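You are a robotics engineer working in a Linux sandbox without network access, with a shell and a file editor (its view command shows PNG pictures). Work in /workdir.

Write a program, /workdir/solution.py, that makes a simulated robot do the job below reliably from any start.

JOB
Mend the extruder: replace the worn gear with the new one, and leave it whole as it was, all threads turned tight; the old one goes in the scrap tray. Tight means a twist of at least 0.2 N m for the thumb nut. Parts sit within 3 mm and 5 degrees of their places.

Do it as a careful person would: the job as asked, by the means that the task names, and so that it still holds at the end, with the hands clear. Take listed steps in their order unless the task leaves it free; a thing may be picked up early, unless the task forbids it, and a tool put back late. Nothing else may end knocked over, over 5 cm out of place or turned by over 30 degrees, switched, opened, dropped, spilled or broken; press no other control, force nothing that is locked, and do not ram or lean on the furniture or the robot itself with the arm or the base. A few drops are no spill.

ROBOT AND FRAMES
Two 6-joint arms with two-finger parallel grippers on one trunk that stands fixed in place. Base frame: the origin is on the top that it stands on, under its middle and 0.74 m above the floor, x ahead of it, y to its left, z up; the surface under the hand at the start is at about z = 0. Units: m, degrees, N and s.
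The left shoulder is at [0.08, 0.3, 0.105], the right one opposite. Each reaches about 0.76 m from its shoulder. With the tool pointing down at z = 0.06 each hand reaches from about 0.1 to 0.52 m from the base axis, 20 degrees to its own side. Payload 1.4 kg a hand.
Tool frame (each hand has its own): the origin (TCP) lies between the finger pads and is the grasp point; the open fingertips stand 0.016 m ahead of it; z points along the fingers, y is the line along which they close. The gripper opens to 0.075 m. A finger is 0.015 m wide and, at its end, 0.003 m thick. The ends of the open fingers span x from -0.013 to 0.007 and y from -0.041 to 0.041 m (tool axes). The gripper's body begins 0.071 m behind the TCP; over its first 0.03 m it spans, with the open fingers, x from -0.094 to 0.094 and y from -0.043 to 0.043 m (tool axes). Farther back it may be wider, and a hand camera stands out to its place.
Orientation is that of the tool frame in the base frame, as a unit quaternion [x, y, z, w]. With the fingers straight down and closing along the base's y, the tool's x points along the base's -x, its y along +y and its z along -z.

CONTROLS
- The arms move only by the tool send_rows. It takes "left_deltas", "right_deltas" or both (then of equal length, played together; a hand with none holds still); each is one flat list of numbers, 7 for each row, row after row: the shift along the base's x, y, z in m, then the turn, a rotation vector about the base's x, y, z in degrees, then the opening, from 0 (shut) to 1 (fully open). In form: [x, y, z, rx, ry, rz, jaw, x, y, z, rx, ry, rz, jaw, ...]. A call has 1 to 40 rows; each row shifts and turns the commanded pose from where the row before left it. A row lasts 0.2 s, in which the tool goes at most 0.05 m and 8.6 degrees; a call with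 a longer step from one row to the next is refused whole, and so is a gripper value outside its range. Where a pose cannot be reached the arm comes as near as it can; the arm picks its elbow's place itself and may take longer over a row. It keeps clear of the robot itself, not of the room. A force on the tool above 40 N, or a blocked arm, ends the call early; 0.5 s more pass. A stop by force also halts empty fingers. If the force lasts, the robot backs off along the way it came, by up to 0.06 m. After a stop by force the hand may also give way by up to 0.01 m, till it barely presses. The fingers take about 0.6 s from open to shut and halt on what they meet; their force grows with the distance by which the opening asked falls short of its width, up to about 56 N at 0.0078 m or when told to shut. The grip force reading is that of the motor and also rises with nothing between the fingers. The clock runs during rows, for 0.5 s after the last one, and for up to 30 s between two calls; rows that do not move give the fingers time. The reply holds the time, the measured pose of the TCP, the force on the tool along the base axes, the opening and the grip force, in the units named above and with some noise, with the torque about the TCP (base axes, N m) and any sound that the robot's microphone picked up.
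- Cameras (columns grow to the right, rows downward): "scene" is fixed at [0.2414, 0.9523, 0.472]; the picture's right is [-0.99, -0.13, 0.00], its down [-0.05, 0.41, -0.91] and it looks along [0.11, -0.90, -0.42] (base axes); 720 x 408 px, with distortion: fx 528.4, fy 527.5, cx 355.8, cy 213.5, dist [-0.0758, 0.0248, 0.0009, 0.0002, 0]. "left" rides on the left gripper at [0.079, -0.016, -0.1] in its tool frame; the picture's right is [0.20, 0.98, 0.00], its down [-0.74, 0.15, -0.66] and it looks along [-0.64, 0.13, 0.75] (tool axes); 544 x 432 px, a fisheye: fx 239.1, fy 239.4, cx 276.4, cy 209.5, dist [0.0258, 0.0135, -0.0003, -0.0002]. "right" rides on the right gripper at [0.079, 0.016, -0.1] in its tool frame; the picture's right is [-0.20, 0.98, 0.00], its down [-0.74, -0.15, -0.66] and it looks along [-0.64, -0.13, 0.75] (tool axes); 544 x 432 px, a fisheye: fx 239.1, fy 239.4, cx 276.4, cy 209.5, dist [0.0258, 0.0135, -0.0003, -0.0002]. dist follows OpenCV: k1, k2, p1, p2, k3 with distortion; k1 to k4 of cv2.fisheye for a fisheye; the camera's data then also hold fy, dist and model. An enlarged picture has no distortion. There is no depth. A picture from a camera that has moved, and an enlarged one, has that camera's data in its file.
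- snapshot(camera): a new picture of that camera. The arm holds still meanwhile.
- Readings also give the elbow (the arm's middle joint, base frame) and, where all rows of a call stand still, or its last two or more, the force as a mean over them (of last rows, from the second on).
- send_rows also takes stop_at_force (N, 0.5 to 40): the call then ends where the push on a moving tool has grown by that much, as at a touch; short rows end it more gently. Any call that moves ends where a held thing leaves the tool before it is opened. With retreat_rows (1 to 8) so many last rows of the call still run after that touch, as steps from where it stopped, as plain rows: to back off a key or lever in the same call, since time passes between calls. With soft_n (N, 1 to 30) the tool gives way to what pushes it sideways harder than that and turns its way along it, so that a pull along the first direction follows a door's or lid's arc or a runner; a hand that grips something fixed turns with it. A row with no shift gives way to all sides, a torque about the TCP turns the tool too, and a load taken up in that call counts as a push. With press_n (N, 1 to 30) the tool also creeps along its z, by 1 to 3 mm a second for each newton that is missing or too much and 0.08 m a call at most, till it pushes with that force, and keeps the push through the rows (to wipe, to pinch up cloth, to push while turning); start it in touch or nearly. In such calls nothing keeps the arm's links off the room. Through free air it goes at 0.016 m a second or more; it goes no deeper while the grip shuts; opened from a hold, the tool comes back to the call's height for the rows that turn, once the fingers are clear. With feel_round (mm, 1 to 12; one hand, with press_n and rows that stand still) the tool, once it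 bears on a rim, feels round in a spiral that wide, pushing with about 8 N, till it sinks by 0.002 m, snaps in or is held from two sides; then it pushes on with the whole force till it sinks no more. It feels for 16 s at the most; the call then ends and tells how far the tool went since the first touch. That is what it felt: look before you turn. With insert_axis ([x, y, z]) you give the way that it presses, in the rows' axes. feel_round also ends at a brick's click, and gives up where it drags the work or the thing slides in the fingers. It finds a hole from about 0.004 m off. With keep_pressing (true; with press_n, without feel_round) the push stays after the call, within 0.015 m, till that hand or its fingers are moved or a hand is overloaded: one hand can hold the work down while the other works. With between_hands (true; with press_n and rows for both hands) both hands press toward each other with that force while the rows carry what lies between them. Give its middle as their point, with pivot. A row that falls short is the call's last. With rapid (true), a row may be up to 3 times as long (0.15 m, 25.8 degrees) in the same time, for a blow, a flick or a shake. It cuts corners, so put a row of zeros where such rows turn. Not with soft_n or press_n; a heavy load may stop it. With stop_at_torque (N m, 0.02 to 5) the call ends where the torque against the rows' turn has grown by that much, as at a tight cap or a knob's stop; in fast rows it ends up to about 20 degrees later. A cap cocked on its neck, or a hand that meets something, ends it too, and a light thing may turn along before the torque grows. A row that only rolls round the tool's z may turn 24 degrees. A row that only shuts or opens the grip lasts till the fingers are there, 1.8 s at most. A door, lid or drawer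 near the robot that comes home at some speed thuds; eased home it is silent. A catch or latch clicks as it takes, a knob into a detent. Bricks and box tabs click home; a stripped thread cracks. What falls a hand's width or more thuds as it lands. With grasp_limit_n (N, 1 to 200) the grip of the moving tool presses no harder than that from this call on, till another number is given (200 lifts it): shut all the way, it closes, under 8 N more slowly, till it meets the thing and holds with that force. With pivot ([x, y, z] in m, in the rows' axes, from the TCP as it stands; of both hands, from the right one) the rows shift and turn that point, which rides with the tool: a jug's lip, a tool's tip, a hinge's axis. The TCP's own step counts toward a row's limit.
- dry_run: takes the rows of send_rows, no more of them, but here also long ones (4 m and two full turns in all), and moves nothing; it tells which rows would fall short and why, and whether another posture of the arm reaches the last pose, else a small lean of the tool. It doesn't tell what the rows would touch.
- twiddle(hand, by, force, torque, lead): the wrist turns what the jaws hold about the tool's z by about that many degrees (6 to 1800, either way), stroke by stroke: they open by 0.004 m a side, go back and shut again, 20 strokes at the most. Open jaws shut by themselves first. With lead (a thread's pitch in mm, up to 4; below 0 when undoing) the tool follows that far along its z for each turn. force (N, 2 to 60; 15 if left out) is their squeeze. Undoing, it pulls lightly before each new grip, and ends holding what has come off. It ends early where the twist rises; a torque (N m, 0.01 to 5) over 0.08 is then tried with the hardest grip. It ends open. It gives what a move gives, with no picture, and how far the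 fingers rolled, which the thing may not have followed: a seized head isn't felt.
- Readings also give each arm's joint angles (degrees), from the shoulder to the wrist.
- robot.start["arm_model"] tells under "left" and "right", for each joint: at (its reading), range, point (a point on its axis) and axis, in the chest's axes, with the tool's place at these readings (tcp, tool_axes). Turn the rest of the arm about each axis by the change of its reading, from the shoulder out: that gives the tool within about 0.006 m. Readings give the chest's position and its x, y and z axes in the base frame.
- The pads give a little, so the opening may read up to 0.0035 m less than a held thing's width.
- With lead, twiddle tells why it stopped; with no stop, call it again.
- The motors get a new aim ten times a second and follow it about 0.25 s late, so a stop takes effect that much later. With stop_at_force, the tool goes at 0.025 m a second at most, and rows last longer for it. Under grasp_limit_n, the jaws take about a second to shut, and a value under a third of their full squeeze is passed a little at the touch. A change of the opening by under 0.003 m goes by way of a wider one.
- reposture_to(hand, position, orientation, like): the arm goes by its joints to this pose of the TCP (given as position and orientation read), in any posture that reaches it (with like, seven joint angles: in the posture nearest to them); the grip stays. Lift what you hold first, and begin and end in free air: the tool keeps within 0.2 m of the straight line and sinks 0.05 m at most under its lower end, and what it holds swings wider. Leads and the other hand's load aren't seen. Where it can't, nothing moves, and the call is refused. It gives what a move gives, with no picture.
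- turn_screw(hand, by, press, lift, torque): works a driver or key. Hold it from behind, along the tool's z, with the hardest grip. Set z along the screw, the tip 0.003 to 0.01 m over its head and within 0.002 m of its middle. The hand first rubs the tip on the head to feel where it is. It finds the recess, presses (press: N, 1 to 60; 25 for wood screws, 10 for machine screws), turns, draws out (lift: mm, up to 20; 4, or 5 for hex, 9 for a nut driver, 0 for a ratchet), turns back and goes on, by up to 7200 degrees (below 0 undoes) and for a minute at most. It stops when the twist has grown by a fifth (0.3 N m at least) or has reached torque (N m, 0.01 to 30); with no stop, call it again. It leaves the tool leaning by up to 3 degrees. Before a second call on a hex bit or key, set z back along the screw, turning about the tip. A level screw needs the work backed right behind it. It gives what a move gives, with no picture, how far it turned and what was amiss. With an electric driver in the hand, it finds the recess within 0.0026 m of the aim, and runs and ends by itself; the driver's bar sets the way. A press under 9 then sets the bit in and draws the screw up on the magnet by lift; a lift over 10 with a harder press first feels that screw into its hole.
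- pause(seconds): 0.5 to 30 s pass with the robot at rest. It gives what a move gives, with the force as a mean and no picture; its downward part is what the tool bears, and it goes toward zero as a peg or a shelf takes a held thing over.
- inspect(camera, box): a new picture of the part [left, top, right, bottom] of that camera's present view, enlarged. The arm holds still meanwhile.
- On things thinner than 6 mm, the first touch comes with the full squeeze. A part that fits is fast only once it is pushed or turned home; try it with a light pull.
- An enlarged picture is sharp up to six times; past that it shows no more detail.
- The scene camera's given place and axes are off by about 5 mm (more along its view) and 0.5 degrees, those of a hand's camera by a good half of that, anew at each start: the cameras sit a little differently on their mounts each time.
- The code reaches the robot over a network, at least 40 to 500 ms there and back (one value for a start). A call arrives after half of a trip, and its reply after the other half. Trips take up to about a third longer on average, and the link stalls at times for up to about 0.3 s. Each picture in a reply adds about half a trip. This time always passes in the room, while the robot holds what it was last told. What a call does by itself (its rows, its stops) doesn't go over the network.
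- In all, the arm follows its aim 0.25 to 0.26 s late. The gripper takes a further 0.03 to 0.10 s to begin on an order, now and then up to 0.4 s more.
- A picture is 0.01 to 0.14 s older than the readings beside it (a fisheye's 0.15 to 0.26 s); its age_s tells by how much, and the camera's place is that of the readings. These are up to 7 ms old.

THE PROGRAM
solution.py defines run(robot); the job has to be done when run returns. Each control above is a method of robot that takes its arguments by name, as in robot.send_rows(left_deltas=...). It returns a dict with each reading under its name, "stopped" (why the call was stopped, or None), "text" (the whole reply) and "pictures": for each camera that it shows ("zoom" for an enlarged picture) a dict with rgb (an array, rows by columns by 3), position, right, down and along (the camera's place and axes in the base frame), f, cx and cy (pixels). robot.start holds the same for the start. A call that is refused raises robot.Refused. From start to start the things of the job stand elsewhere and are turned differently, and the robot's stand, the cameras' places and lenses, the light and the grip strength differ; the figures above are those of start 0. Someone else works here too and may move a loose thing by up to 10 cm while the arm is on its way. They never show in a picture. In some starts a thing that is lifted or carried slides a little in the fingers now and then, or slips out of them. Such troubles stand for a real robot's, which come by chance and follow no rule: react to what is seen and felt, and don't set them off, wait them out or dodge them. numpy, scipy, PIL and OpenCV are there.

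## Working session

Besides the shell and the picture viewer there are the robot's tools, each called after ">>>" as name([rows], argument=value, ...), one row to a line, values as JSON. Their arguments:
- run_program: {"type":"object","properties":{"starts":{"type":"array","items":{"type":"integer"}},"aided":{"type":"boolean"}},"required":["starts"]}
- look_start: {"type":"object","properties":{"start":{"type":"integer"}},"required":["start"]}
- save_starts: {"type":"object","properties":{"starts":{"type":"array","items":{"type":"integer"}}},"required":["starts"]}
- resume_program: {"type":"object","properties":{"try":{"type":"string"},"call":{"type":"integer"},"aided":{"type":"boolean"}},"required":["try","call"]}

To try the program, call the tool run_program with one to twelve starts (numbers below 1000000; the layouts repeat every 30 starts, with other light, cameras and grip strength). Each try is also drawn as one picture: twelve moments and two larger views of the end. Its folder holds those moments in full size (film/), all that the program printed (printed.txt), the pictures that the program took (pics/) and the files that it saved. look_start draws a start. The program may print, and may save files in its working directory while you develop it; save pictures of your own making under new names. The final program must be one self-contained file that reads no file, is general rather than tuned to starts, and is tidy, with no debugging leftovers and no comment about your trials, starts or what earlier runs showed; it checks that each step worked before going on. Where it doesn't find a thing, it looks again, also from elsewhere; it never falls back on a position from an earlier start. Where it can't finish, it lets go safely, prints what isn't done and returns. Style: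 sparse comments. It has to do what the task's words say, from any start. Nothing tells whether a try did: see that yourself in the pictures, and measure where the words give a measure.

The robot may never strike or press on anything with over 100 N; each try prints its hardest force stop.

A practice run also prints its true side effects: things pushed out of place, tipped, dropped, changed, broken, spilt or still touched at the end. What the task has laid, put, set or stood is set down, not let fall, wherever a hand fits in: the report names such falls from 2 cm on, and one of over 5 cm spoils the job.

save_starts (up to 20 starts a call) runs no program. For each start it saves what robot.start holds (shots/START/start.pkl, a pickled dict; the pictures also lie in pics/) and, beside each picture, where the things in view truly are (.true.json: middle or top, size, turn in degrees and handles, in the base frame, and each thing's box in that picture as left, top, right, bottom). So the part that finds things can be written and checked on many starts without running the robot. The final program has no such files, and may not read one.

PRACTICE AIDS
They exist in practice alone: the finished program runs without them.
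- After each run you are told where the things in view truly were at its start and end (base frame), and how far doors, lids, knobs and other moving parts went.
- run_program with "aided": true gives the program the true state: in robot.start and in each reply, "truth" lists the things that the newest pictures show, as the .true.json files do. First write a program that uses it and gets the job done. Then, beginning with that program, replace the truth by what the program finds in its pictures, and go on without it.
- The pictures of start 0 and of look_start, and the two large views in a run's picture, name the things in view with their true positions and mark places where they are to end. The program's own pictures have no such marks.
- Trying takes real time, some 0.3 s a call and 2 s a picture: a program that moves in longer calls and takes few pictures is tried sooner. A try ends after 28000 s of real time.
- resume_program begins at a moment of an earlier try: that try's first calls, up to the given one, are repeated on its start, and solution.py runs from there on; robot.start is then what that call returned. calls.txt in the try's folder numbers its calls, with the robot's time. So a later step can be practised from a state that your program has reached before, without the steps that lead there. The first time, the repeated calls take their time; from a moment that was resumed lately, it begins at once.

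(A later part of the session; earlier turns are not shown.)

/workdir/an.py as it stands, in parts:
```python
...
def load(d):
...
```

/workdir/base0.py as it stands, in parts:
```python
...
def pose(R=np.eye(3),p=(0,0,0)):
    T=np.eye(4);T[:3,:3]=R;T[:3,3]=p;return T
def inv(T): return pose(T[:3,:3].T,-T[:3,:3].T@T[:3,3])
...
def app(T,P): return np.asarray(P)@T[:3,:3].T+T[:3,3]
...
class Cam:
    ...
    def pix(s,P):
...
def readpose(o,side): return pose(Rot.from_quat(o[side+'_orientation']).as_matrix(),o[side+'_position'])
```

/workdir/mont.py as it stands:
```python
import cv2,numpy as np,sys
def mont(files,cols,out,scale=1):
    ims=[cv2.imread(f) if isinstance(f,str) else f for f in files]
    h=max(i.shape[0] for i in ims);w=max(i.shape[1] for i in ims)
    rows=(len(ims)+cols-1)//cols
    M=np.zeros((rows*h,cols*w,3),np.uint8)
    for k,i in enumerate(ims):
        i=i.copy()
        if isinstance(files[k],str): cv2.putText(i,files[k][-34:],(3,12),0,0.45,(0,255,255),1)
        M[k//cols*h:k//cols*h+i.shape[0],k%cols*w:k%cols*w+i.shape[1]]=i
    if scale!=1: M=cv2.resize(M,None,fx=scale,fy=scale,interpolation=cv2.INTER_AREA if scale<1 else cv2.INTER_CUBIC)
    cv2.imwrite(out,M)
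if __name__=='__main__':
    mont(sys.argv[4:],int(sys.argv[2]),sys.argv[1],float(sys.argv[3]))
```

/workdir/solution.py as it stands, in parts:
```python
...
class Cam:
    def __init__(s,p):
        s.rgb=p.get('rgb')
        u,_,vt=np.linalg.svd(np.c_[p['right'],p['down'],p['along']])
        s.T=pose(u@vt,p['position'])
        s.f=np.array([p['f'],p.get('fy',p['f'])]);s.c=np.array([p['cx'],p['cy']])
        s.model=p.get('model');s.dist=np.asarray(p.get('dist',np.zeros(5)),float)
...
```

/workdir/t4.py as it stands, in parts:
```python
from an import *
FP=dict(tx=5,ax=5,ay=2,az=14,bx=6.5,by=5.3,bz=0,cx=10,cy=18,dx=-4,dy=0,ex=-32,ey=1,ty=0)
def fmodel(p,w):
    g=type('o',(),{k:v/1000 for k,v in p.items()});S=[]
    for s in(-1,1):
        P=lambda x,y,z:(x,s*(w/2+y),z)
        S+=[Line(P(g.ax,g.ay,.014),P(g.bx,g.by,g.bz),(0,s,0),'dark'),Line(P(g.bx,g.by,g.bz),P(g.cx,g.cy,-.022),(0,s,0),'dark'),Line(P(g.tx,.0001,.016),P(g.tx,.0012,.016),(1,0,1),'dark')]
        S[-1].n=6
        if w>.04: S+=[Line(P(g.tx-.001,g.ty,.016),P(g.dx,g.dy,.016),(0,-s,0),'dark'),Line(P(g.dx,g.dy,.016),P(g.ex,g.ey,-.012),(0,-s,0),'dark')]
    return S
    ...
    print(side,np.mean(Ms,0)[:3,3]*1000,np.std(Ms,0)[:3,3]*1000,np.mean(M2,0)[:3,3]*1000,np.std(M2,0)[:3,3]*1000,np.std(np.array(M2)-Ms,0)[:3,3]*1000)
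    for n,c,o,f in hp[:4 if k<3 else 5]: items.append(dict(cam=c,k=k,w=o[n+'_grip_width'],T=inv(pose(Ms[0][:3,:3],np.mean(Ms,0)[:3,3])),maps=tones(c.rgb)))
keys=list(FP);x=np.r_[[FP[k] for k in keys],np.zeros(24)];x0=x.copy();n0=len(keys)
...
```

View /workdir/v/a.jpg

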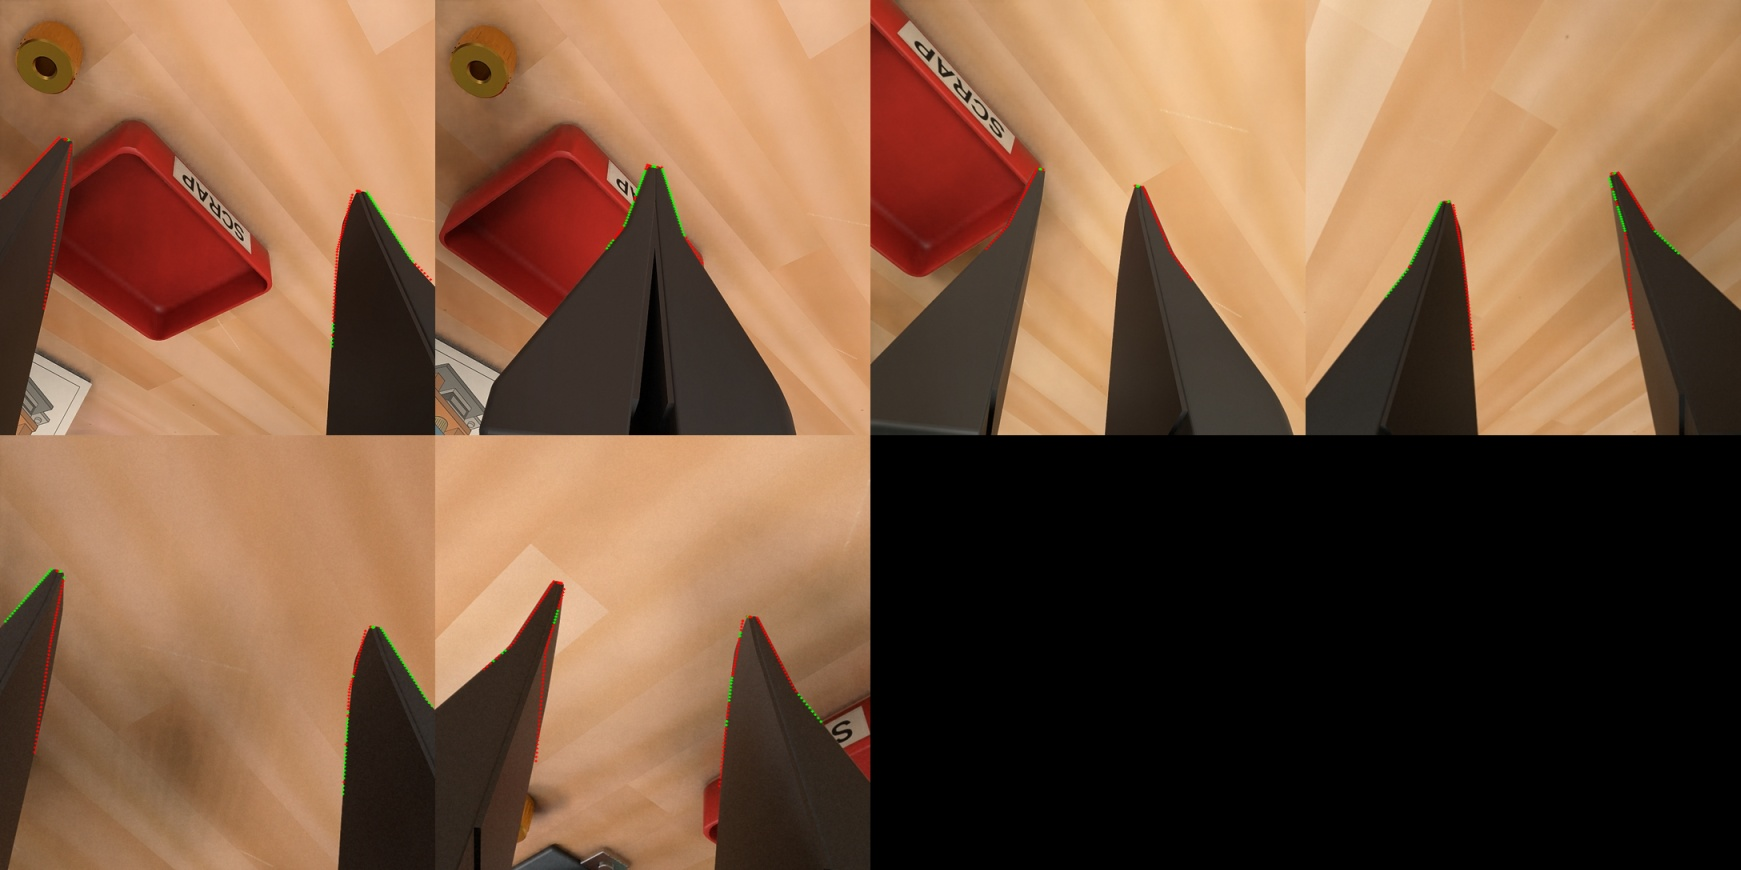

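```bash
cd /workdir; export OMP_NUM_THREADS=1 OPENBLAS_NUM_THREADS=1; python3 -c "import matplotlib" ; cat > t5.py <<'E'
from an import *
for d in ['runs/005_start17','runs/005_start22','runs/006_start13']:
    log,pics=load(d);print(d)
    hp=[p for p in pics if p[0]!='scene'];side=hp[0][0]
    Ms=[inv(readpose(o,n))@c.T for n,c,o,f in hp];M=pose(Ms[0][:3,:3],np.mean(Ms,0)[:3,3])
    for n,c,o,f in hp[:4+('13' in d)]:
        # resample on plane x=7mm
        y,z=np.meshgrid(np.arange(-.055,.055,.00005),np.arange(.024,-.03,-.00005));uv=c.pix(app(inv(M),np.stack([0*y+.007,y,z],-1))).astype(np.float32)
        im=cv2.remap(c.rgb,uv,None,cv2.INTER_LINEAR,borderValue=(255,255,255));m=(im[...,0]<120)&(im[...,0].astype(int)-im[...,1]<30)
        m=cv2.morphologyEx(m.astype(np.uint8),cv2.MORPH_OPEN,np.ones((5,5)))>0
        k,lab,st,_=cv2.connectedComponentsWithStats(m.astype(np.uint8));s=f"w={o[n+'_grip_width']*1000:.1f}"
        for i in sorted([i for i in range(1,k) if st[i,4]>20000],key=lambda i:st[i,0]):
            r=st[i,1];s+=f' | z {z[r,0]*1000:.2f}'
            for dr in(30,120,300):
                xs=np.nonzero(lab[r+dr]==i)[0];s+=f' ({y[0,xs[0]]*1000:.2f} {y[0,xs[-1]]*1000:.2f})'
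        print(s)
E
python3 t5.py
```

```text
runs/005_start17
w=75.0 | z 11.55 (-40.85 -38.10) (-41.65 -37.30) (-43.25 -35.55) | z 12.50 (34.60 37.95) (32.55 38.80) (28.65 40.40)
w=45.0 | z 11.90 (-26.30 -23.65) (-27.10 -23.40) (-28.70 -22.95) | z 12.35 (20.15 23.25) (18.65 24.05) (15.80 25.75)
w=25.0 | z 11.80 (-16.55 -13.85) (-17.35 -13.80) (-19.00 -13.85) | z 12.20 (10.45 13.40) (9.45 14.30) (7.30 15.95)
w=0.0 | z 12.25 (-3.35 0.15) (-4.30 1.00) (-5.85 2.65)
runs/005_start22
w=75.0 | z 9.95 (-36.25 -32.95) (-37.10 -30.85) (-38.75 -27.10) | z 9.25 (36.65 39.55) (35.85 40.35) (34.15 41.90)
w=45.1 | z 9.90 (-22.15 -19.10) (-23.00 -17.55) (-24.65 -14.90) | z 9.45 (22.80 25.60) (22.65 26.40) (22.20 28.00)
w=25.1 | z 9.85 (-12.75 -9.85) (-13.60 -8.75) (-15.25 -6.70) | z 9.55 (13.50 16.30) (13.50 17.15) (13.55 18.65)
w=0.0 | z 9.75 (0.00 3.55) (-0.85 4.40) (-2.50 5.95)
runs/006_start13
w=75.0 | z 16.45 (-41.90 -38.80) (-42.70 -37.90) (-44.35 -36.15) | z 16.35 (35.90 39.35) (33.80 40.20) (29.80 41.80)
w=75.0 | z 16.45 (-41.95 -38.70) (-42.75 -37.80) (-44.35 -36.20) | z 16.45 (35.85 39.30) (33.80 40.15) (29.80 41.80)
w=23.0 | z 16.30 (-15.75 -12.90) (-16.60 -12.85) (-18.15 -12.90) | z 16.35 (10.10 13.10) (9.05 13.95) (7.00 15.65)
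w=44.9 | z 16.30 (-26.75 -23.90) (-27.55 -23.75) (-29.20 -23.45) | z 16.50 (20.95 24.20) (19.45 25.05) (16.60 26.70)
w=0.0 | z 16.55 (-3.15 0.55) (-4.05 1.30) (-5.65 3.00)Traceback (most recent call last):
  File "<string>", line 1, in <module>
    import matplotlib
ModuleNotFoundError: No module named 'matplotlib'
```

```bash
cd /workdir; export OMP_NUM_THREADS=1 OPENBLAS_NUM_THREADS=1; sed -i 's/hp\[:4 if k<3 else 5\]/hp[:3 if k<3 else 4]/; s/bx=6.5,by=5.3,bz=0,cx=10,cy=18/bx=6.5,by=7.3,bz=-10,cx=8,cy=12/; s/P(g.tx,.0001,.016),P(g.tx,.0012,.016)/P(g.tx,.0004,.016),P(g.tx,.0018,.016)/; s/ay=2,/ay=2.7,/' t4.py; python3 t4.py | tail -9
```

```text
0.189139149412733
0.18785473721179963
{'tx': 5.2, 'ax': 6.92, 'ay': 2.6, 'az': 14.0, 'bx': 6.87, 'by': 7.56, 'bz': -13.14, 'cx': 7.33, 'cy': 10.78, 'dx': -13.2, 'dy': 2.51, 'ex': -25.47, 'ey': -0.0, 'ty': 0.15}
[[ 4.71 -2.68 -2.69 -1.06  0.02  0.47]
 [-1.52 -1.15  1.08  1.01 -0.02 -1.  ]
 [-4.57  0.59  2.93 -0.98 -0.22  1.34]
 [ 0.53 -1.35  1.86  0.42  0.23 -0.3 ]]
left [-0.29 -0.39 -0.8 ] [2.74 1.51 2.83] [7.21 3.4  6.13]
right [-0.38 -0.58  2.21] [2.93 1.7  2.97] [6.72 4.4  9.6 ]
```

View /workdir/v/a.jpg

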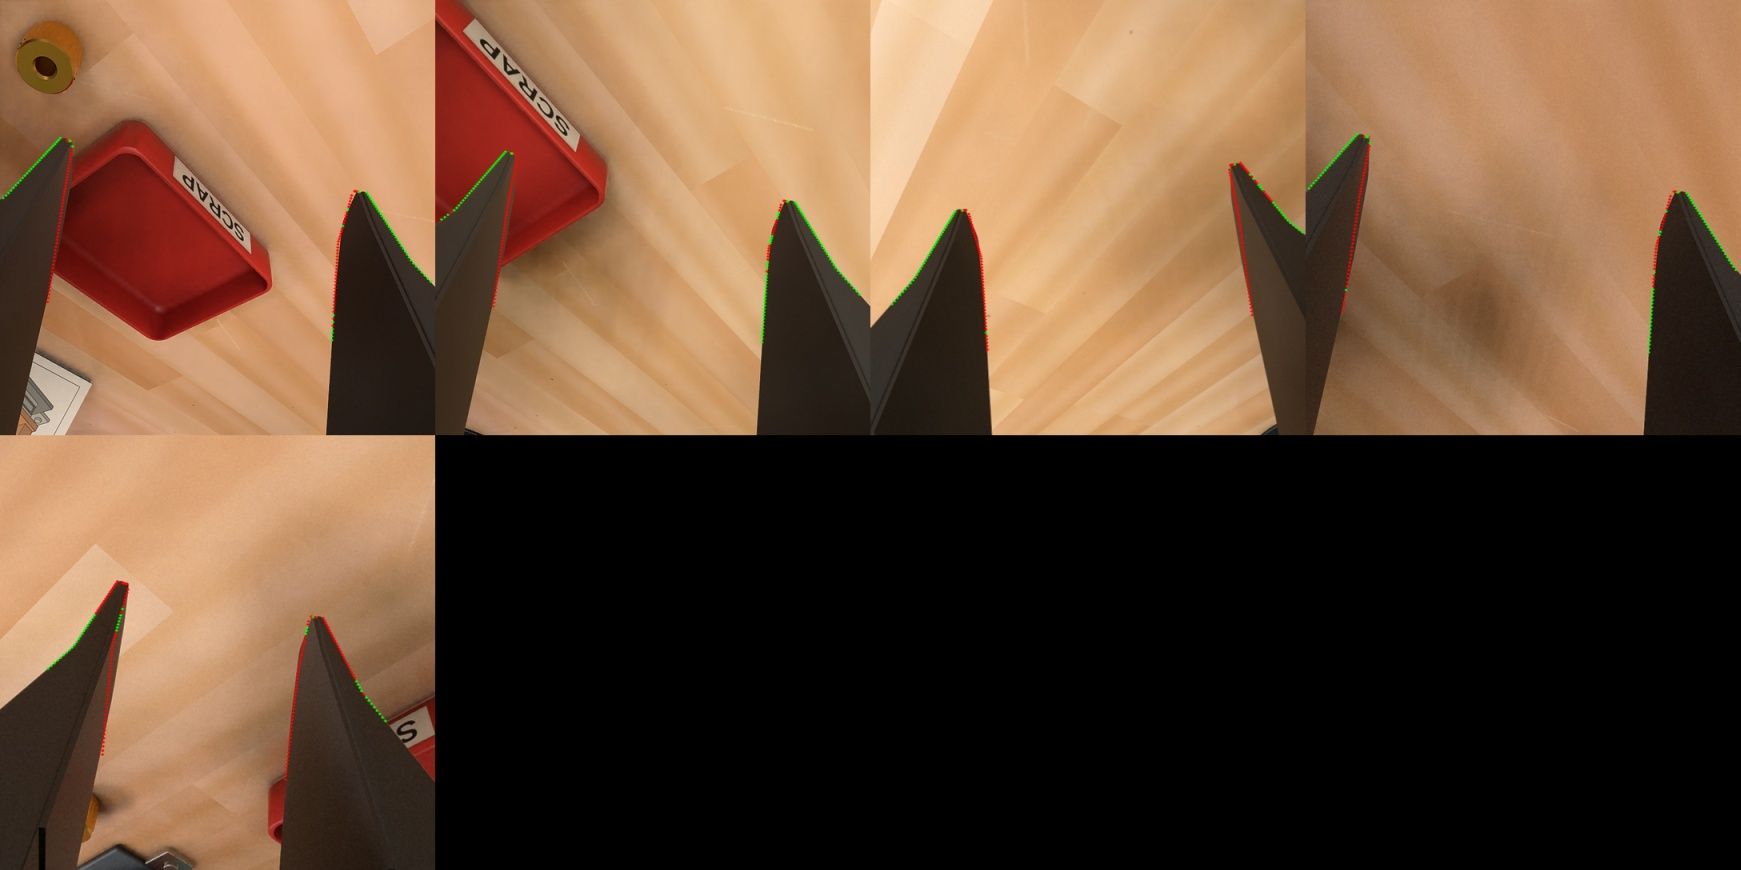

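```bash
cd /workdir
mkdir -p src; cat > src/10_geom.py <<'E'
"""Swap the extruder's worn gear for the new one, guided by a hand camera."""
import itertools

import cv2
import numpy as np
from scipy.ndimage import gaussian_filter1d
from scipy.spatial.transform import Rotation

UP = np.array([0.0, 0.0, 1.0])
DOWN = np.diag([-1.0, 1.0, -1.0])
FULL_OPENING = 0.075
TIP = 0.016


class Failure(Exception):
    """A step that could not be done."""


# ---------------------------------------------------------------- geometry

def unit(v):
    v = np.asarray(v, float)
    return v / (np.linalg.norm(v, axis=-1, keepdims=True) + 1e-12)


def norm(v):
    return float(np.linalg.norm(v))


def rot(vector):
    return cv2.Rodrigues(np.asarray(vector, float))[0]


def rotvec(R):
    return Rotation.from_matrix(R[:3, :3]).as_rotvec()


def about_z(degrees):
    return rot([0, 0, np.radians(degrees)])


def about_y(degrees):
    return rot([0, np.radians(degrees), 0])


def pose(R=None, p=(0, 0, 0)):
    T = np.eye(4)
    if R is not None:
        T[:3, :3] = R[:3, :3]
    T[:3, 3] = p
    return T


def inv(T):
    return pose(T.T, -T[:3, :3].T @ T[:3, 3])


def apply(T, points):
    return np.asarray(points, float) @ T[:3, :3].T + T[:3, 3]


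def shifted(T, by):
    return pose(T, T[:3, 3] + by)


def twist(x, centre=np.zeros(3)):
    R = rot(x[3:])
    return pose(R, x[:3] + centre - R @ centre)


def gap(A, B):
    """Shift and turn that lead from pose B to pose A."""
    return np.r_[A[:3, 3] - B[:3, 3], rotvec(A[:3, :3] @ B[:3, :3].T)]


def heading(v):
    return float(np.degrees(np.arctan2(v[1], v[0])))


def tilt(T):
    return float(np.degrees(np.arccos(np.clip(T[2, 2], -1, 1))))


def corners(lo, hi):
    return np.array(list(itertools.product(*zip(lo, hi))), float)


def spread(mm, degrees):
    """Standard deviations of a pose, in m and rad."""
    return np.r_[np.broadcast_to(mm, 3) * 1e-3, np.radians(np.broadcast_to(degrees, 3))]


def ramp(a, lo, hi):
    return np.clip((a - lo) / (hi - lo), 0, 1)


E
cat > src/20_shapes.py <<'E'
# ---------------------------------------------------------------- shapes (given in mm)
# outline(eye) gives points, tangents, outward normals and whether they lie on the silhouette;
# span(eye, rays) gives where each ray enters and leaves the shape.

class Box:
    def __init__(self, lo, hi, fillet, tone):
        self.lo, self.hi = np.array(lo) * 1e-3, np.array(hi) * 1e-3
        self.fillet, self.tone = fillet * 1e-3, tone
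        lo, hi, axes, rows = self.lo + self.fillet, self.hi - self.fillet, np.eye(3), []
        for k, a, b in itertools.product(range(3), (-1, 1), (-1, 1)):
            u, v = a * axes[(k + 1) % 3], b * axes[(k + 2) % 3]
            n = max(2, round((hi[k] - lo[k]) / 0.0025))
            for s in (2 * np.arange(n) + 1) / n - 1:
                rows.append([(lo + hi) / 2 + (u + v + s * axes[k]) * (hi - lo) / 2, axes[k], u, v])
        self.edges = np.array(rows).transpose(1, 0, 2)

    def outline(self, eye):
        return rounded_edges(*self.edges, self.fillet, eye)

    def span(self, eye, rays):
        inset = 0.3 * self.fillet
        a, b = (self.lo + inset - eye) / (rays + 1e-12), (self.hi - inset - eye) / (rays + 1e-12)
        return np.minimum(a, b).max(1), np.maximum(a, b).min(1)


class Cylinder:
    def __init__(self, x, radius, z0, z1, fillet, tone):
        self.centre, self.radius = np.array([x * 1e-3, 0, 0]), radius * 1e-3
        self.z, self.fillet, self.tone = np.array([z0, z1]) * 1e-3, fillet * 1e-3, tone
        rows = [[self.centre + (self.radius - self.fillet) * r + (z - s * self.fillet) * UP, np.cross(UP, r), r, s * UP]
                for s, z in zip((-1, 1), self.z) for r in circle(64 if radius > 8 else 16)]
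        self.edges = np.array(rows).transpose(1, 0, 2)

    def outline(self, eye):
        pieces = [rounded_edges(*self.edges, self.fillet, eye)]
        d = (eye - self.centre)[:2]
        n = max(2, round((self.z[1] - self.z[0]) / 0.002))
        z = np.linspace(self.z[0] + self.fillet, self.z[1] - self.fillet, n + 2)[1:-1, None]
        from_side = norm(d) > self.radius + 0.15 * abs(eye[2] - self.z[1])
        for s in (-1, 1):
            a = np.arctan2(d[1], d[0]) + s * np.arccos(self.radius / max(norm(d), self.radius))
            out = np.tile([np.cos(a), np.sin(a), 0], (n, 1))
            pieces.append((self.centre + self.radius * out + z * UP, np.tile(UP, (n, 1)), out, np.full(n, from_side)))
        return [np.concatenate(p) for p in zip(*pieces)]

    def span(self, eye, rays):
        inset, c = 0.3 * self.fillet, (eye - self.centre)[:2]
        a, b = (rays[:, :2] ** 2).sum(1) + 1e-15, rays[:, :2] @ c
        root = np.sqrt(np.maximum(b * b - a * (c @ c - (self.radius - inset) ** 2), 0))
        ends = (self.z + [inset, -inset] - eye[2]) / (rays[:, 2:] + 1e-12)
        return np.maximum((-b - root) / a, ends.min(1)), np.minimum((root - b) / a, ends.max(1))


class Curve:
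    """An edge that hides nothing, seen from the side that it faces."""

    def __init__(self, points, tangents, outward, facing, tone):
        self.points, self.facing, self.tone = np.array(points) * 1e-3, np.array(facing), tone
        self.tangents = np.broadcast_to(unit(tangents), self.points.shape)
        self.outward = np.broadcast_to(unit(outward), self.points.shape)

    def outline(self, eye):
        return self.points, self.tangents, self.outward, unit(eye - self.points) @ self.facing > 0.2

    def span(self, eye, rays):
        return np.ones(len(rays)), np.zeros(len(rays))


def circle(n):
    a = np.arange(n) * 2 * np.pi / n
    return np.c_[np.cos(a), np.sin(a), np.zeros(n)]


def rounded_edges(points, tangents, u, v, fillet, eye):
    out = unit(np.cross(tangents, points - eye))
    out *= np.sign((out * (u + v)).sum(1))[:, None]
    return points + fillet * out, tangents, out, ((out * u).sum(1) > 0) & ((out * v).sum(1) > 0)


def hole(x, radius, z, side, tone):
    r = circle(20)
    return Curve([x, 0, z] + radius * r, np.cross(UP, r), -r, side * UP, tone)


def fingers(width):
    lines = []
    for s in (-1, 1):
        for a, b, out, n in (((7.2, 2.6, 14), (7.2, 7.56, -13.1), (0, s, 0), 24),
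                             ((7.2, 7.56, -13.1), (7.6, 10.8, -22), (0, s, 0), 8),
                             ((5.5, 0.5, 16), (5.5, 1.7, 16), (1, 0, 1), 8)):
            points = (np.linspace(a, b, n) + [0, width * 500, 0]) * [1, s, 1]
            lines.append(Curve(points, points[-1] - points[0], out, (1, 0, 0), 'dark'))
    return lines


def finger_hulls(width):
    """Each finger as two convex pieces, in the tool frame."""
    tip = [(7, 0, 16), (7, 2.5, 16), (-8, 0, 16), (-8, 2.5, 16)]
    middle = [(7, 0, -13), (7, 7.6, -13), (-42, 0, -13), (-42, 7.6, -13)]
    root = [(11, 0, -60), (11, 28, -60), (-94, 0, -52), (-94, 20, -52)]
    return [(np.array(piece) * 1e-3 + [0, width / 2, 0]) * [1, s, 1]
            for s in (-1, 1) for piece in (tip + middle, middle + root)]


E
cat > src/25_parts.py <<'E'
# The extruder's frame: origin on the bench under its middle, x from the gear toward the idler.
STUD_X, STUD_TOP = 0.040, 0.082
SHAFT_X, SHAFT_TOP = -0.012, 0.066
DECK_TOP, POST_TOP, COVER_TOP = 0.038, 0.061, 0.071

BODY = [Box((-50, -35, 0), (50, 35, 5), 2, 'dark'),
        Box((-50, -25, 30), (50, 25, 38), 2.2, 'orange'),
        Box((30, -18, 35), (50, 18, 61), 2, 'orange'),
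        Box((-50, -18, 35), (-30, 18, 61), 2, 'orange'),
        Box((26, -20, 2), (41, 20, 33), 2, None),
        Box((-33, -21, 4), (9, 21, 31), 2, None),
        Box((50, -11, 0), (71.7, 11, 4.4), 0.5, None),
        Box((-71.7, -11, 0), (-50, 11, 4.4), 0.5, None)]
COVER = [Box((-52, -22, -5), (52, 22, 5), 0, 'blue')] + [
    hole(x, 4.5, 5 * side, side, 'blue') for x in (-12, 12) for side in (-1, 1)]
NUT = [Cylinder(0, 13.4, -3, 8, 1.3, 'dark'), Cylinder(0, 8, -8, -2, 0.5, None)]
GEAR = [Cylinder(0, 12.3, -10.5, 10.5, 1.3, 'any')]


E
cat > src/30_vision.py <<'E'
# ---------------------------------------------------------------- pictures

class Picture:
    def __init__(self, data):
        self.rgb = np.asarray(data['rgb'], np.float32)
        u, _, vt = np.linalg.svd(np.c_[data['right'], data['down'], data['along']])
        self.pose = pose(u @ vt, data['position'])
        self.focal = np.array([data['f'], data.get('fy', data['f'])])
        self.centre = np.array([data['cx'], data['cy']])
        self.size = np.array(self.rgb.shape[1::-1])
        self.model = data.get('model')
        self.dist = np.asarray(data.get('dist', np.zeros(5)), float)
        self.hidden = np.zeros(self.rgb.shape[:2], np.uint8)
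        self.tones = tone_maps(self.rgb)

    def pixels(self, points):
        P, k = apply(inv(self.pose), points), self.dist
        if self.model == 'fisheye':
            r = np.hypot(P[..., 0], P[..., 1]) + 1e-12
            t = np.arctan2(r, P[..., 2])
            xy = P[..., :2] * (t * np.polyval([*k[::-1], 1], t * t) / r)[..., None]
        else:
            xy = P[..., :2] / np.maximum(P[..., 2:], 1e-3)
            if self.model:
                x, y = xy[..., 0], xy[..., 1]
                q = np.minimum(x * x + y * y, 1.2)
                g = 1 + q * (k[0] + q * (k[1] + q * k[4])) + 2 * k[2] * y + 2 * k[3] * x
                xy = np.stack([x * g + k[3] * q, y * g + k[2] * q], -1)
        return np.clip(xy * self.focal + self.centre, -2e4, 2e4)

    def rays(self, pixels):
        K = np.array([[self.focal[0], 0, self.centre[0]], [0, self.focal[1], self.centre[1]], [0, 0, 1]])
        undistort = cv2.fisheye.undistortPoints if self.model == 'fisheye' else cv2.undistortPoints
        xy = undistort(np.array(pixels, float).reshape(-1, 1, 2), K, self.dist).reshape(-1, 2)
        return unit(np.c_[xy, np.ones(len(xy))] @ self.pose[:3, :3].T)

    def at_height(self, pixels, z):
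        rays, eye = self.rays(pixels), self.pose[:3, 3]
        return eye + rays * (z - eye[2]) / np.minimum(rays[:, 2:], -1e-3)

    def sample(self, image, pixels):
        u, v = np.moveaxis(np.clip(np.rint(pixels), 0, self.size - 1).astype(int), -1, 0)
        return image[v, u]

    def shows(self, pixels):
        inside = (pixels > 3).all(-1) & (pixels < self.size - 4).all(-1)
        return inside & (self.sample(self.hidden, pixels) == 0)

    def scale(self, point):
        """Pixels to a metre at that point."""
        across = 1e-3 * unit(np.cross(point - self.pose[:3, 3], self.pose[:3, 1]))
        return norm(self.pixels(point + across) - self.pixels(point)) * 1e3

    def silhouette(self, points, margin=0):
        mask = np.zeros_like(self.hidden)
        hull = cv2.convexHull(np.rint(self.pixels(points)).astype(np.int32))
        cv2.fillConvexPoly(mask, hull, 1)
        if margin:
            cv2.polylines(mask, [hull], True, 1, 2 * int(margin) + 1)
        return mask

    def box_around(self, points):
        uv = self.pixels(points)
        lo = np.clip(uv.min(0), 0, self.size - 24)
        hi = np.clip(uv.max(0), lo + 24, self.size)
        return [int(v) for v in (*lo, *hi)]


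def tone_maps(rgb):
    """How much each pixel looks like each of the colours of the job, from 0 to 1."""
    r, g, b = cv2.split(cv2.GaussianBlur(rgb, (0, 0), 0.8))
    top, low = np.maximum(np.maximum(r, g), b), np.minimum(np.minimum(r, g), b)
    return {
        'blue': ramp((b - r) / (top + 15), 0.2, 0.45),
        'orange': ramp((r - b) / (top + 5), 0.68, 0.8) * ramp(g / (r + 1), 0.55, 0.48) * ramp((g - b) / (r + 1), 0.08, 0.16),
        'dark': ramp(top, 130, 90) * ramp((top - low) / (top + 20), 0.4, 0.25),
        'any': np.ones_like(top),
    }


def visible_outline(picture, shapes, T, others):
    """Points on the outline of a body that the picture should show, with their normals in it."""
    eye = picture.pose[:3, 3]
    drawn = [s for s in shapes if s.tone]
    pieces = [s.outline(apply(inv(T), eye)) for s in drawn]
    owner = np.concatenate([np.full(len(p[0]), i) for i, p in enumerate(pieces)])
    P, tangents, outward, keep = (np.concatenate(p) for p in zip(*pieces))
    P, tangents, outward, owner = P[keep], tangents[keep], outward[keep], owner[keep]
    uv = picture.pixels(apply(T, P))
    keep = picture.shows(uv)
    for k, (group, U) in enumerate([(shapes, T), *others]):
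        origin = apply(inv(U), eye)
        rays = apply(inv(U) @ T, P) - origin
        limit = 1 - 0.001 / np.linalg.norm(rays, axis=1)
        for shape in group:
            enter, leave = shape.span(origin, rays)
            own = owner == (drawn.index(shape) if k == 0 and shape.tone else -1)
            keep &= own | (enter >= leave) | (enter >= limit)
    normals = unit(picture.pixels(apply(T, P + 1e-4 * tangents)) - uv)[:, ::-1] * [1, -1]
    normals *= np.sign(((picture.pixels(apply(T, P + 1e-4 * outward)) - uv) * normals).sum(1))[:, None]
    return P[keep], uv[keep], normals[keep], np.array([s.tone for s in drawn])[owner[keep]]


def nearest_edges(picture, uv, normals, tones, reach):
    """Where each outline point meets an edge with its colour inside, and how sure that is."""
    steps = np.arange(-reach - 3, reach + 3.01, 0.5)
    grid = (uv[:, None] + steps[:, None] * normals[:, None]).astype(np.float32)
    along = (normals[:, None, ::-1] * [1.5, -1.5]).astype(np.float32)
    profile = sum(cv2.remap(picture.rgb, grid + k * along, None, cv2.INTER_LINEAR, borderMode=cv2.BORDER_REPLICATE)
                  for k in (-1, 0, 1)) / 3
    slope = 2 * np.linalg.norm(gaussian_filter1d(profile, 1.6, axis=1, order=1), axis=2)
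    match = np.zeros(slope.shape)
    for tone in set(tones):
        match[tones == tone] = cv2.remap(picture.tones[tone], grid[tones == tone], None, cv2.INTER_LINEAR)
    inner, outer = match[:, 1:-11], match[:, 11:-1] * (tones != 'any')[:, None]
    before, here, after, steps = slope[:, 5:-7], slope[:, 6:-6], slope[:, 7:-5], steps[6:-6]
    score = here / (here + 8) * (0.05 + inner) * (1 - 0.6 * outer) * ((here >= before) & (here > after))
    i = np.arange(len(uv)), (score * np.exp(-0.5 * (steps / reach) ** 2)).argmax(1)
    fine = 0.25 * (before[i] - after[i]) / np.minimum(before[i] + after[i] - 2 * here[i], -1e-6)
    return uv + (steps[i[1]] + np.clip(fine, -0.5, 0.5))[:, None] * normals, score[i]


class Fit:
    """The pose at which a body's outline lies on the edges of the pictures.

    The guess may be off by sigma, in the body's axes; reach (m) is how far edges are sought.
    """

    def __init__(self, pictures, shapes, guess, sigma, reach, others=(), start=None):
        x = np.zeros(6) if start is None else gap(inv(guess) @ start, np.eye(4))
        self.pose, self.quality, self.count, self.information = guess @ twist(x), 0.0, 0, np.zeros((6, 6))
        prior = np.diag(sigma ** -2.0)
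        for share in (1, 0.7, 0.5, 0.3, 0.15, 0, 0):
            seen = []
            for picture in pictures:
                P, uv, normals, tones = visible_outline(picture, shapes, self.pose, others)
                width = max(3, round(share * reach * picture.scale(self.pose[:3, 3])))
                if len(P):
                    seen.append((picture, P, normals, *nearest_edges(picture, uv, normals, tones, width), width))
            if not seen:
                return
            score = np.concatenate([s[4] for s in seen])
            width = np.concatenate([np.full(len(s[1]), s[5]) for s in seen])

            def misses(x):
                T = guess @ twist(x)
                return np.concatenate([((p.pixels(apply(T, P)) - found) * n).sum(1) for p, P, n, found, _, _ in seen])

            for tight in (0.7, 0.45, 0.3, 0.3):
                r = misses(x)
                J = np.stack([(misses(x + e) - r) / 1e-5 for e in 1e-5 * np.eye(6)], 1)
                weight = score / (1 + (r / (tight * width)) ** 2) ** 2 * (3 / width) ** 2
                self.information = J.T @ (J * weight[:, None])
                x = x - np.linalg.solve(self.information + prior, J.T @ (weight * r) + prior @ x)
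            self.pose = guess @ twist(x)
        good = (np.abs(misses(x)) < 1.6) & (score > 0.12)
        self.quality, self.count = float(good.mean()), int(good.sum())
        self.debug = seen, good  #DEV
        dev_fit(self)  #DEV


E
cat > src/40_arm.py <<'E'
# ---------------------------------------------------------------- one arm

MOVING_JOINTS = [0, 1, 3, 4, 5, 6]


class Arm:
    """Kinematics, a running estimate of how the true hand differs from its readings, and moves."""

    def __init__(self, robot, side):
        self.robot, self.side = robot, side
        start = robot.start
        model = start['arm_model'][side]
        chest = pose(np.array(start['chest axes']).T, start['chest position'])
        self.zero = np.radians(np.array(model['at'])[MOVING_JOINTS])
        self.limits = np.radians(np.array(model['range'])[MOVING_JOINTS])
        self.points = apply(chest, np.array(model['point'])[MOVING_JOINTS])
        self.axes = unit(np.array(model['axis'])[MOVING_JOINTS] @ chest[:3, :3].T)
        self.home = chest @ pose(Rotation.from_matrix(np.array(model['tool_axes']).T).as_matrix(), model['tcp'])
        self.foot = self.points[0] * [1, 1, 0]
        # Errors: of the arm as a whole (about the anchor), of each joint's zero, and of the tool.
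        self.errors = np.zeros(18)
        self.doubt = np.diag(np.r_[spread(20, (1, 1, 3)), np.radians([1, 1, 1, 3, 2, 3]), spread(1.5, 0.4)] ** 2)
        self.anchor = self.home[:3, 3]
        self.note(start)
        self.aim, self.jaw = self.reading, self.width
        self.lens = Picture(start['pictures'][side])
        self.mount = inv(self.reading) @ self.lens.pose

    def chain(self, q):
        T, points, axes = np.eye(4), [], []
        for point, axis, angle in zip(self.points, self.axes, q - self.zero):
            points.append(T[:3, :3] @ point + T[:3, 3])
            axes.append(T[:3, :3] @ axis)
            R = rot(axis * angle)
            T = T @ pose(R, point - R @ point)
        return T @ self.home, np.array(points), np.array(axes)

    def inverse(self, T, q):
        for _ in range(25):
            here, points, axes = self.chain(q)
            miss = gap(T, here)
            if np.abs(miss).max() < 1e-5:
                return (q + np.pi) % (2 * np.pi) - np.pi
            J = np.r_[np.cross(axes, here[:3, 3] - points).T, axes.T]
            step = np.linalg.solve(J.T @ J + 1e-6 * np.eye(6), J.T @ miss)
            q = q + step * min(1, 0.6 / np.abs(step).max())
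        return None

    def tool_at(self, q, errors=None):
        e = self.errors if errors is None else errors
        return twist(e[:6], self.anchor) @ self.chain(q + e[6:12])[0] @ twist(e[12:])

    def joints_for(self, T, slack=1.0):
        """Joint readings that bring the true tool to T, or None where they come within slack degrees of an end."""
        e = self.errors
        seed = self.zero.copy()
        seed[0] += np.radians(heading(T[:3, 3] - self.foot) - heading(self.home[:3, 3] - self.foot)) * self.axes[0, 2]
        q = self.inverse(inv(twist(e[:6], self.anchor)) @ T @ inv(twist(e[12:])), seed)
        return None if q is None or self.slack(q - e[6:12]) < slack else q - e[6:12]

    def slack(self, q):
        return float(np.degrees(min((q - self.limits[:, 0]).min(), (self.limits[:, 1] - q).min())))

    @property
    def tool(self):
        return self.tool_at(self.q)

    def learn(self, T, seen, information):
        """Update the errors: a body that stands at T was seen at `seen` by the hand's camera."""
        in_hand = inv(self.tool) @ seen
        self.doubt[:6, :6] += np.diag(spread(0.25, 0.06) ** 2)
        noise = np.linalg.inv(information + np.diag(spread(30, 20) ** -2.0)) + np.diag(spread(0.1, 0.1) ** 2)
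        e = self.errors

        def miss(errors):
            return gap(inv(T) @ self.tool_at(self.q, errors) @ in_hand, np.eye(4))

        for _ in range(3):
            r = miss(e)
            H = np.stack([(miss(e + d) - r) / 1e-5 for d in 1e-5 * np.eye(18)], 1)
            gain = self.doubt @ H.T @ np.linalg.inv(H @ self.doubt @ H.T + noise)
            e = self.errors - gain @ (r + H @ (self.errors - e))
        dev('learn', fmt(miss(self.errors)), '->', fmt(miss(e)), 'sd', fmt(np.sqrt(np.diag(noise))))  #DEV
        self.errors, self.doubt = e, self.doubt - gain @ H @ self.doubt

    def note(self, reply):
        side = self.side
        self.reading = pose(Rotation.from_quat(reply[side + '_orientation']).as_matrix(), reply[side + '_position'])
        rounded = np.radians(np.array(reply[side + '_joint angles'])[MOVING_JOINTS])
        exact = self.inverse(self.reading, rounded)
        self.q = rounded if exact is None else (rounded + 2 * exact) / 3
        self.width = reply[side + '_grip_width']
        self.force = np.array(reply[side + '_contact_force'])
        self.moment = np.array(reply[side + '_moment'])
        self.stopped = reply['stopped']

    def follow(self, path, speed=0.03, turn=8.0, rest=0, **options):
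        """Go through these joint readings, by at most speed (m) and turn (degrees) a row."""
        rows, aim, jaw = [], self.aim, float(np.clip(self.jaw / FULL_OPENING, 0, 1))
        for q in path:
            goal = self.chain(q)[0]
            step = gap(goal, aim)
            step[3:] = np.degrees(step[3:])
            n = int(max(norm(step[:3]) / speed, norm(step[3:]) / turn)) + 1
            rows += [[*(step / n).tolist(), jaw]] * n
            aim = goal
        rows += [[0.0] * 6 + [jaw]] * rest
        for i in range(0, len(rows), 40):
            deltas = [v for row in rows[i:i + 40] for v in row]
            self.note(self.robot.send_rows(**{self.side + '_deltas': deltas}, **options))
            if self.stopped:
                dev('stopped:', self.stopped)  #DEV
                self.aim = self.reading
                return False
        self.aim = aim
        return True

    def line(self, T, speed=0.01, **options):
        """Move the true tool straight to T."""
        here = self.tool
        step = gap(T, here)
        n = int(max(norm(step[:3]) / 0.02, norm(step[3:]) / 0.12)) + 1
        path = [self.joints_for(twist(step * k / n, here[:3, 3]) @ here, -1.0) for k in range(1, n + 1)]
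        if any(q is None for q in path):
            raise Failure('a pose is out of reach')
        return self.follow(path, speed, **options)

    def settle(self, T, within=0.0004):
        """Make up for the joints' friction until the tool is at T."""
        goal = T
        for _ in range(6):
            miss = gap(T, self.tool)
            if norm(miss[:2]) < within and abs(miss[2]) < 2 * within:
                break
            goal = twist(np.clip(0.8 * miss, -0.003, 0.003), goal[:3, 3]) @ goal
            self.line(goal)
        dev('settle', _, fmt(gap(T, self.tool)))  #DEV

    def grip(self, width, **options):
        self.jaw = width
        self.follow([], rest=2, **options)

    def picture(self, points=None):
        """A picture from the hand, enlarged round the points if any, with the fingers masked."""
        self.lens.pose = self.tool @ self.mount
        if points is None:
            data = self.robot.snapshot(camera=self.side)['pictures'][self.side]
        else:
            data = self.robot.inspect(camera=self.side, box=self.lens.box_around(points))['pictures']['zoom']
        picture = Picture(data)
        picture.pose = self.lens.pose
        margin = 2 + 0.0007 * picture.scale(self.tool[:3, 3])
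        for hull in finger_hulls(self.width):
            picture.hidden |= picture.silhouette(apply(self.tool, hull), margin)
        return picture

    def find_fingers(self):
        """Correct the camera's place on the hand by where it sees the fingertips."""
        tool = self.tool
        picture = self.picture(apply(tool, corners((0, -0.05, -0.02), (0.01, 0.05, 0.03))))
        picture.hidden[:] = 0
        fit = Fit([picture], fingers(self.width), tool, spread(4, 0.05), 0.008)
        if fit.quality < 0.7:
            return False
        self.mount = inv(fit.pose) @ picture.pose
        return True


E
cat > dev_head.py <<'E'
_FITS = []
def fmt(g):
    return '[' + ' '.join(f'{v:.2f}' for v in np.r_[g[:3] * 1000, np.degrees(g[3:])]) + ']'
def dev(*a):
    print(f'[{len(_R[0]._log)-1 if _R else 0}]', *a)
_R = []
def dev_fit(fit):
    pass
def dev_draw(fit, name):
    if not hasattr(fit, 'debug'): return
    seen, good = fit.debug; k = 0; ims = []
    for p, P, n, found, sc, w in seen:
        im = np.clip(p.rgb[..., ::-1], 0, 255).astype(np.uint8).copy()
        for u in p.pixels(apply(fit.pose, P)):
            cv2.circle(im, tuple(int(x) for x in np.round(u * 16)), 14, (0, 255, 0) if good[k] else (0, 0, 255), -1, cv2.LINE_AA, 4); k += 1
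        cv2.drawContours(im, cv2.findContours(p.hidden, cv2.RETR_LIST, cv2.CHAIN_APPROX_SIMPLE)[0], -1, (255, 255, 0), 1)
        cv2.putText(im, f'{fit.quality:.2f} {fit.count}', (5, 35), 0, 0.6, (255, 255, 255), 1)
        _FITS.append(0)
        cv2.imwrite(f'f{len(_FITS):03d}_{len(_R[0]._log)-1 if _R else 0}_{name}.jpg', im)
E
cat > devlog.py <<'E'

import pickle as _pk, time as _tm
class _Logged:
    def __init__(self, robot):
        self._r = robot; self.start = robot.start; self.Refused = robot.Refused
        self._log = [('start', {}, self._slim(robot.start))]
    def _slim(self, o):
        o = dict(o)
        if o.get('pictures'):
            o['pictures'] = {k: {a: b for a, b in p.items() if a != 'rgb'} for k, p in o['pictures'].items()}
        return o
    def __getattr__(self, name):
        if name.startswith('__'): raise AttributeError(name)
        f = getattr(self._r, name)
        def g(**kw):
            o = f(**kw)
            self._log.append((name, kw, self._slim(o)))
            return o
        return g
    def _save(self):
        _pk.dump(self._log, open('log.pkl', 'wb'))
_run = run
def run(robot):
    r = _Logged(robot); _R.append(r)
    try:
        _run(r)
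    finally:
        r._save()
E
cat > ex4.py <<'E'
def truth(robot):
    return robot.snapshot(camera='left')['truth']
def show(robot,names=('thumb nut',)):
    print([(t['name'],t['centre'],t['yaw'],t['tilt']) for t in truth(robot) if t['name'] in names and 'centre' in t])
def extra(o): return [l for l in o['text'].split('\n') if not l.startswith(('right_','chest','left_elbow','left_ori'))]
def run(robot):
    T={t['name']:t for t in robot.start['truth'] if 'centre' in t}
    c=np.array(T['extruder cover']['centre']);E=pose(about_z(T['extruder cover']['yaw']),[c[0],c[1],0])
    arm=Arm(robot,'left');arm.anchor=c
    print(arm.find_fingers(),arm.mount[:3,3])
    box=apply(E,corners((-.06,-.04,0),(.06,.04,.08)))
    others=[(COVER,E@pose(p=(0,0,.066)))]+[(NUT,E@pose(p=(x,0,.079))) for x in(-.04,.04)]
    WHOLE=BODY+[Box((-52,-22,61),(52,22,71),0,'blue')]+[Cylinder(x,13.4,76,87,1.3,'dark') for x in(-40,40)]
    az=heading(c-arm.foot)
    for k,roll in enumerate((0,-70,70,0)):
        arm.line(pose(about_z(az+roll)@DOWN,c*[1,1,0]+[0,0,.135]),.03)
        p=arm.picture(box);start=None
        if k==0:
            t=p.silhouette(apply(E,corners((-.052,-.022,.061),(.052,.022,.071)))).astype(np.float32)
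            d=np.array(cv2.minMaxLoc(cv2.matchTemplate(np.pad(p.tones['blue']-.3,120),t,cv2.TM_CCORR))[3])-120
            start=shifted(E,p.at_height(p.pixels(c)+d,c[2])[0]-c)
        f=Fit([p],WHOLE,E,spread(15,5),.008 if k==0 else .004,start=start);dev_draw(f,'ext')
        arm.learn(E,f.pose,f.information)
    n=apply(E,[.04,0,.090])
    G=pose(about_z(heading(n-arm.foot))@DOWN,n)
    arm.jaw=.04
    arm.line(shifted(G,[0,0,.02]));f=Fit([arm.picture(box)],WHOLE,E,spread(3,1),.003);dev_draw(f,'ext');arm.learn(E,f.pose,f.information)
    arm.line(G);arm.settle(G)
    arm.grip(0,grasp_limit_n=20);print(arm.width,arm.force,arm.moment,fmt(gap(arm.tool,G)))
    arm.picture(n+corners((-.02,-.02,-.03),(.02,.02,0)))
    for i in range(4):
        o=robot.twiddle(hand='left',by=-360,force=25,lead=-1.5);arm.note(o);print(extra(o),fmt(gap(arm.tool,G)))
        show(robot)
        if arm.width<.03: break
E
cat src/[1-4]*.py dev_head.py ex4.py devlog.py > solution.py
```

```text
(no output)
```

>>> run_program(starts=[17], aided=true)

```text
start 17: the program ran to its end; ended at 58 s after 19 calls; force stops 0; side effects: feeder nut1 is still touched; picture: runs/007_start17/film.png
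truly, at the start (base frame, m): idler bearing middle [0.273, 0.061, 0.049], turned -135.0 degrees; new gear middle [0.161, 0.077, 0.011], turned 6.0 degrees; extruder cover middle [0.283, 0.071, 0.066], turned -135.0 degrees; thumb nut middle [0.311, 0.099, 0.079], turned -135.0 degrees; thumb nut middle [0.255, 0.042, 0.079], turned -135.0 degrees; worn gear middle [0.291, 0.079, 0.049], turned -135.0 degrees; scrap tray top [0.46, 0.205, 0.004], turned -135.0 degrees; scrap tray middle [0.46, 0.205, 0.015], turned -135.0 degrees; filament reel middle [0.219, -0.502, 0.033], turned -135.0 degrees; leaflet middle [0.559, -0.062, 0.133], turned -125.0 degrees
truly, at the end (base frame, m): idler bearing middle [0.273, 0.061, 0.049], turned -135.0 degrees; new gear middle [0.161, 0.077, 0.011], turned 6.0 degrees; extruder cover middle [0.283, 0.071, 0.066], turned -135.0 degrees; thumb nut middle [0.311, 0.099, 0.079], turned -135.0 degrees; thumb nut middle [0.255, 0.042, 0.079], turned -34.0 degrees; worn gear middle [0.291, 0.079, 0.049], turned -135.0 degrees; scrap tray top [0.46, 0.205, 0.004], turned -135.0 degrees; filament reel middle [0.219, -0.502, 0.033], turned -135.0 degrees; scrap tray middle [0.46, 0.205, 0.015], turned -135.0 degrees; leaflet middle [0.559, -0.062, 0.133], turned -125.0 degrees
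True [ 0.08019202 -0.0152614  -0.10279076]
[3] learn [4.31 0.89 3.79 0.99 -0.29 2.83] -> [-0.00 0.00 0.00 0.00 -0.00 0.00] sd [0.13 0.11 0.15 0.11 0.13 0.11]
[5] learn [-0.63 0.76 0.91 0.09 0.05 -0.38] -> [0.00 -0.00 0.02 0.00 -0.02 -0.16] sd [0.13 0.12 0.17 0.12 0.12 0.11]
[7] learn [-0.47 2.08 -0.52 0.13 0.06 0.55] -> [-0.02 0.04 -0.08 -0.01 -0.01 0.28] sd [0.12 0.11 0.15 0.11 0.12 0.11]
[9] learn [0.51 -0.34 0.65 0.13 -0.09 -0.36] -> [0.11 -0.04 0.14 0.09 -0.06 -0.22] sd [0.14 0.11 0.15 0.11 0.13 0.11]
[11] learn [0.28 -1.69 -0.18 0.11 0.00 -0.00] -> [0.03 -0.01 -0.00 0.07 0.02 -0.00] sd [0.14 0.11 0.14 0.12 0.13 0.12]
[15] settle 3 [0.26 -0.25 0.11 0.14 -0.00 0.17]
0.0258 [ 1.8 -3.5  1.1] [-0.03  0.12  0.02] [0.21 0.18 -0.02 -0.28 -0.27 -0.17]
['t: 58.0', 'left_position: [0.2572, 0.0414, 0.0952]', 'left_contact_force: [-0.7, -0.1, 0.4]', 'left_moment: [-0.02, -0.09, 0.04]', 'left_grip_width: 0.0254', 'left_finger_force: 24.3', 'left_joint angles: [45.3, 5.8, 0.0, 105.5, 67.4, 89.0, 117.5]', 'fingers rolled: -103.0', 'strokes: 5', 'stopped: the arm has no room for the strokes'] [2.47 2.24 -0.96 0.71 0.75 122.32]
[('thumb nut', [0.311, 0.099, 0.079], -135.0, 0), ('thumb nut', [0.255, 0.042, 0.079], -34.0, 0)]
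```

```bash
cd /workdir; d=$(ls -d runs/* | tail -1); head -9 $d/printed.txt | cut -c1-600; python3 mont.py v/a.jpg 4 0.7 $d/f0*.jpg $(ls $d/pics/*.png | tail -5 | head -3)
```

```text
True [ 0.08019202 -0.0152614  -0.10279076]
[3] learn [4.31 0.89 3.79 0.99 -0.29 2.83] -> [-0.00 0.00 0.00 0.00 -0.00 0.00] sd [0.13 0.11 0.15 0.11 0.13 0.11]
[5] learn [-0.63 0.76 0.91 0.09 0.05 -0.38] -> [0.00 -0.00 0.02 0.00 -0.02 -0.16] sd [0.13 0.12 0.17 0.12 0.12 0.11]
[7] learn [-0.47 2.08 -0.52 0.13 0.06 0.55] -> [-0.02 0.04 -0.08 -0.01 -0.01 0.28] sd [0.12 0.11 0.15 0.11 0.12 0.11]
[9] learn [0.51 -0.34 0.65 0.13 -0.09 -0.36] -> [0.11 -0.04 0.14 0.09 -0.06 -0.22] sd [0.14 0.11 0.15 0.11 0.13 0.11]
[11] learn [0.28 -1.69 -0.18 0.11 0.00 -0.00] -> [0.03 -0.01 -0.00 0.07 0.02 -0.00] sd [0.14 0.11 0.14 0.12 0.13 0.12]
[15] settle 3 [0.26 -0.25 0.11 0.14 -0.00 0.17]
0.0258 [ 1.8 -3.5  1.1] [-0.03  0.12  0.02] [0.21 0.18 -0.02 -0.28 -0.27 -0.17]
['t: 58.0', 'left_position: [0.2572, 0.0414, 0.0952]', 'left_contact_force: [-0.7, -0.1, 0.4]', 'left_moment: [-0.02, -0.09, 0.04]', 'left_grip_width: 0.0254', 'left_finger_force: 24.3', 'left_joint angles: [45.3, 5.8, 0.0, 105.5, 67.4, 89.0, 117.5]', 'fingers rolled: -103.0', 'strokes: 5', 'stopped: the arm has no room for the strokes'] [2.47 2.24 -0.96 0.71 0.75 122.32]
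```

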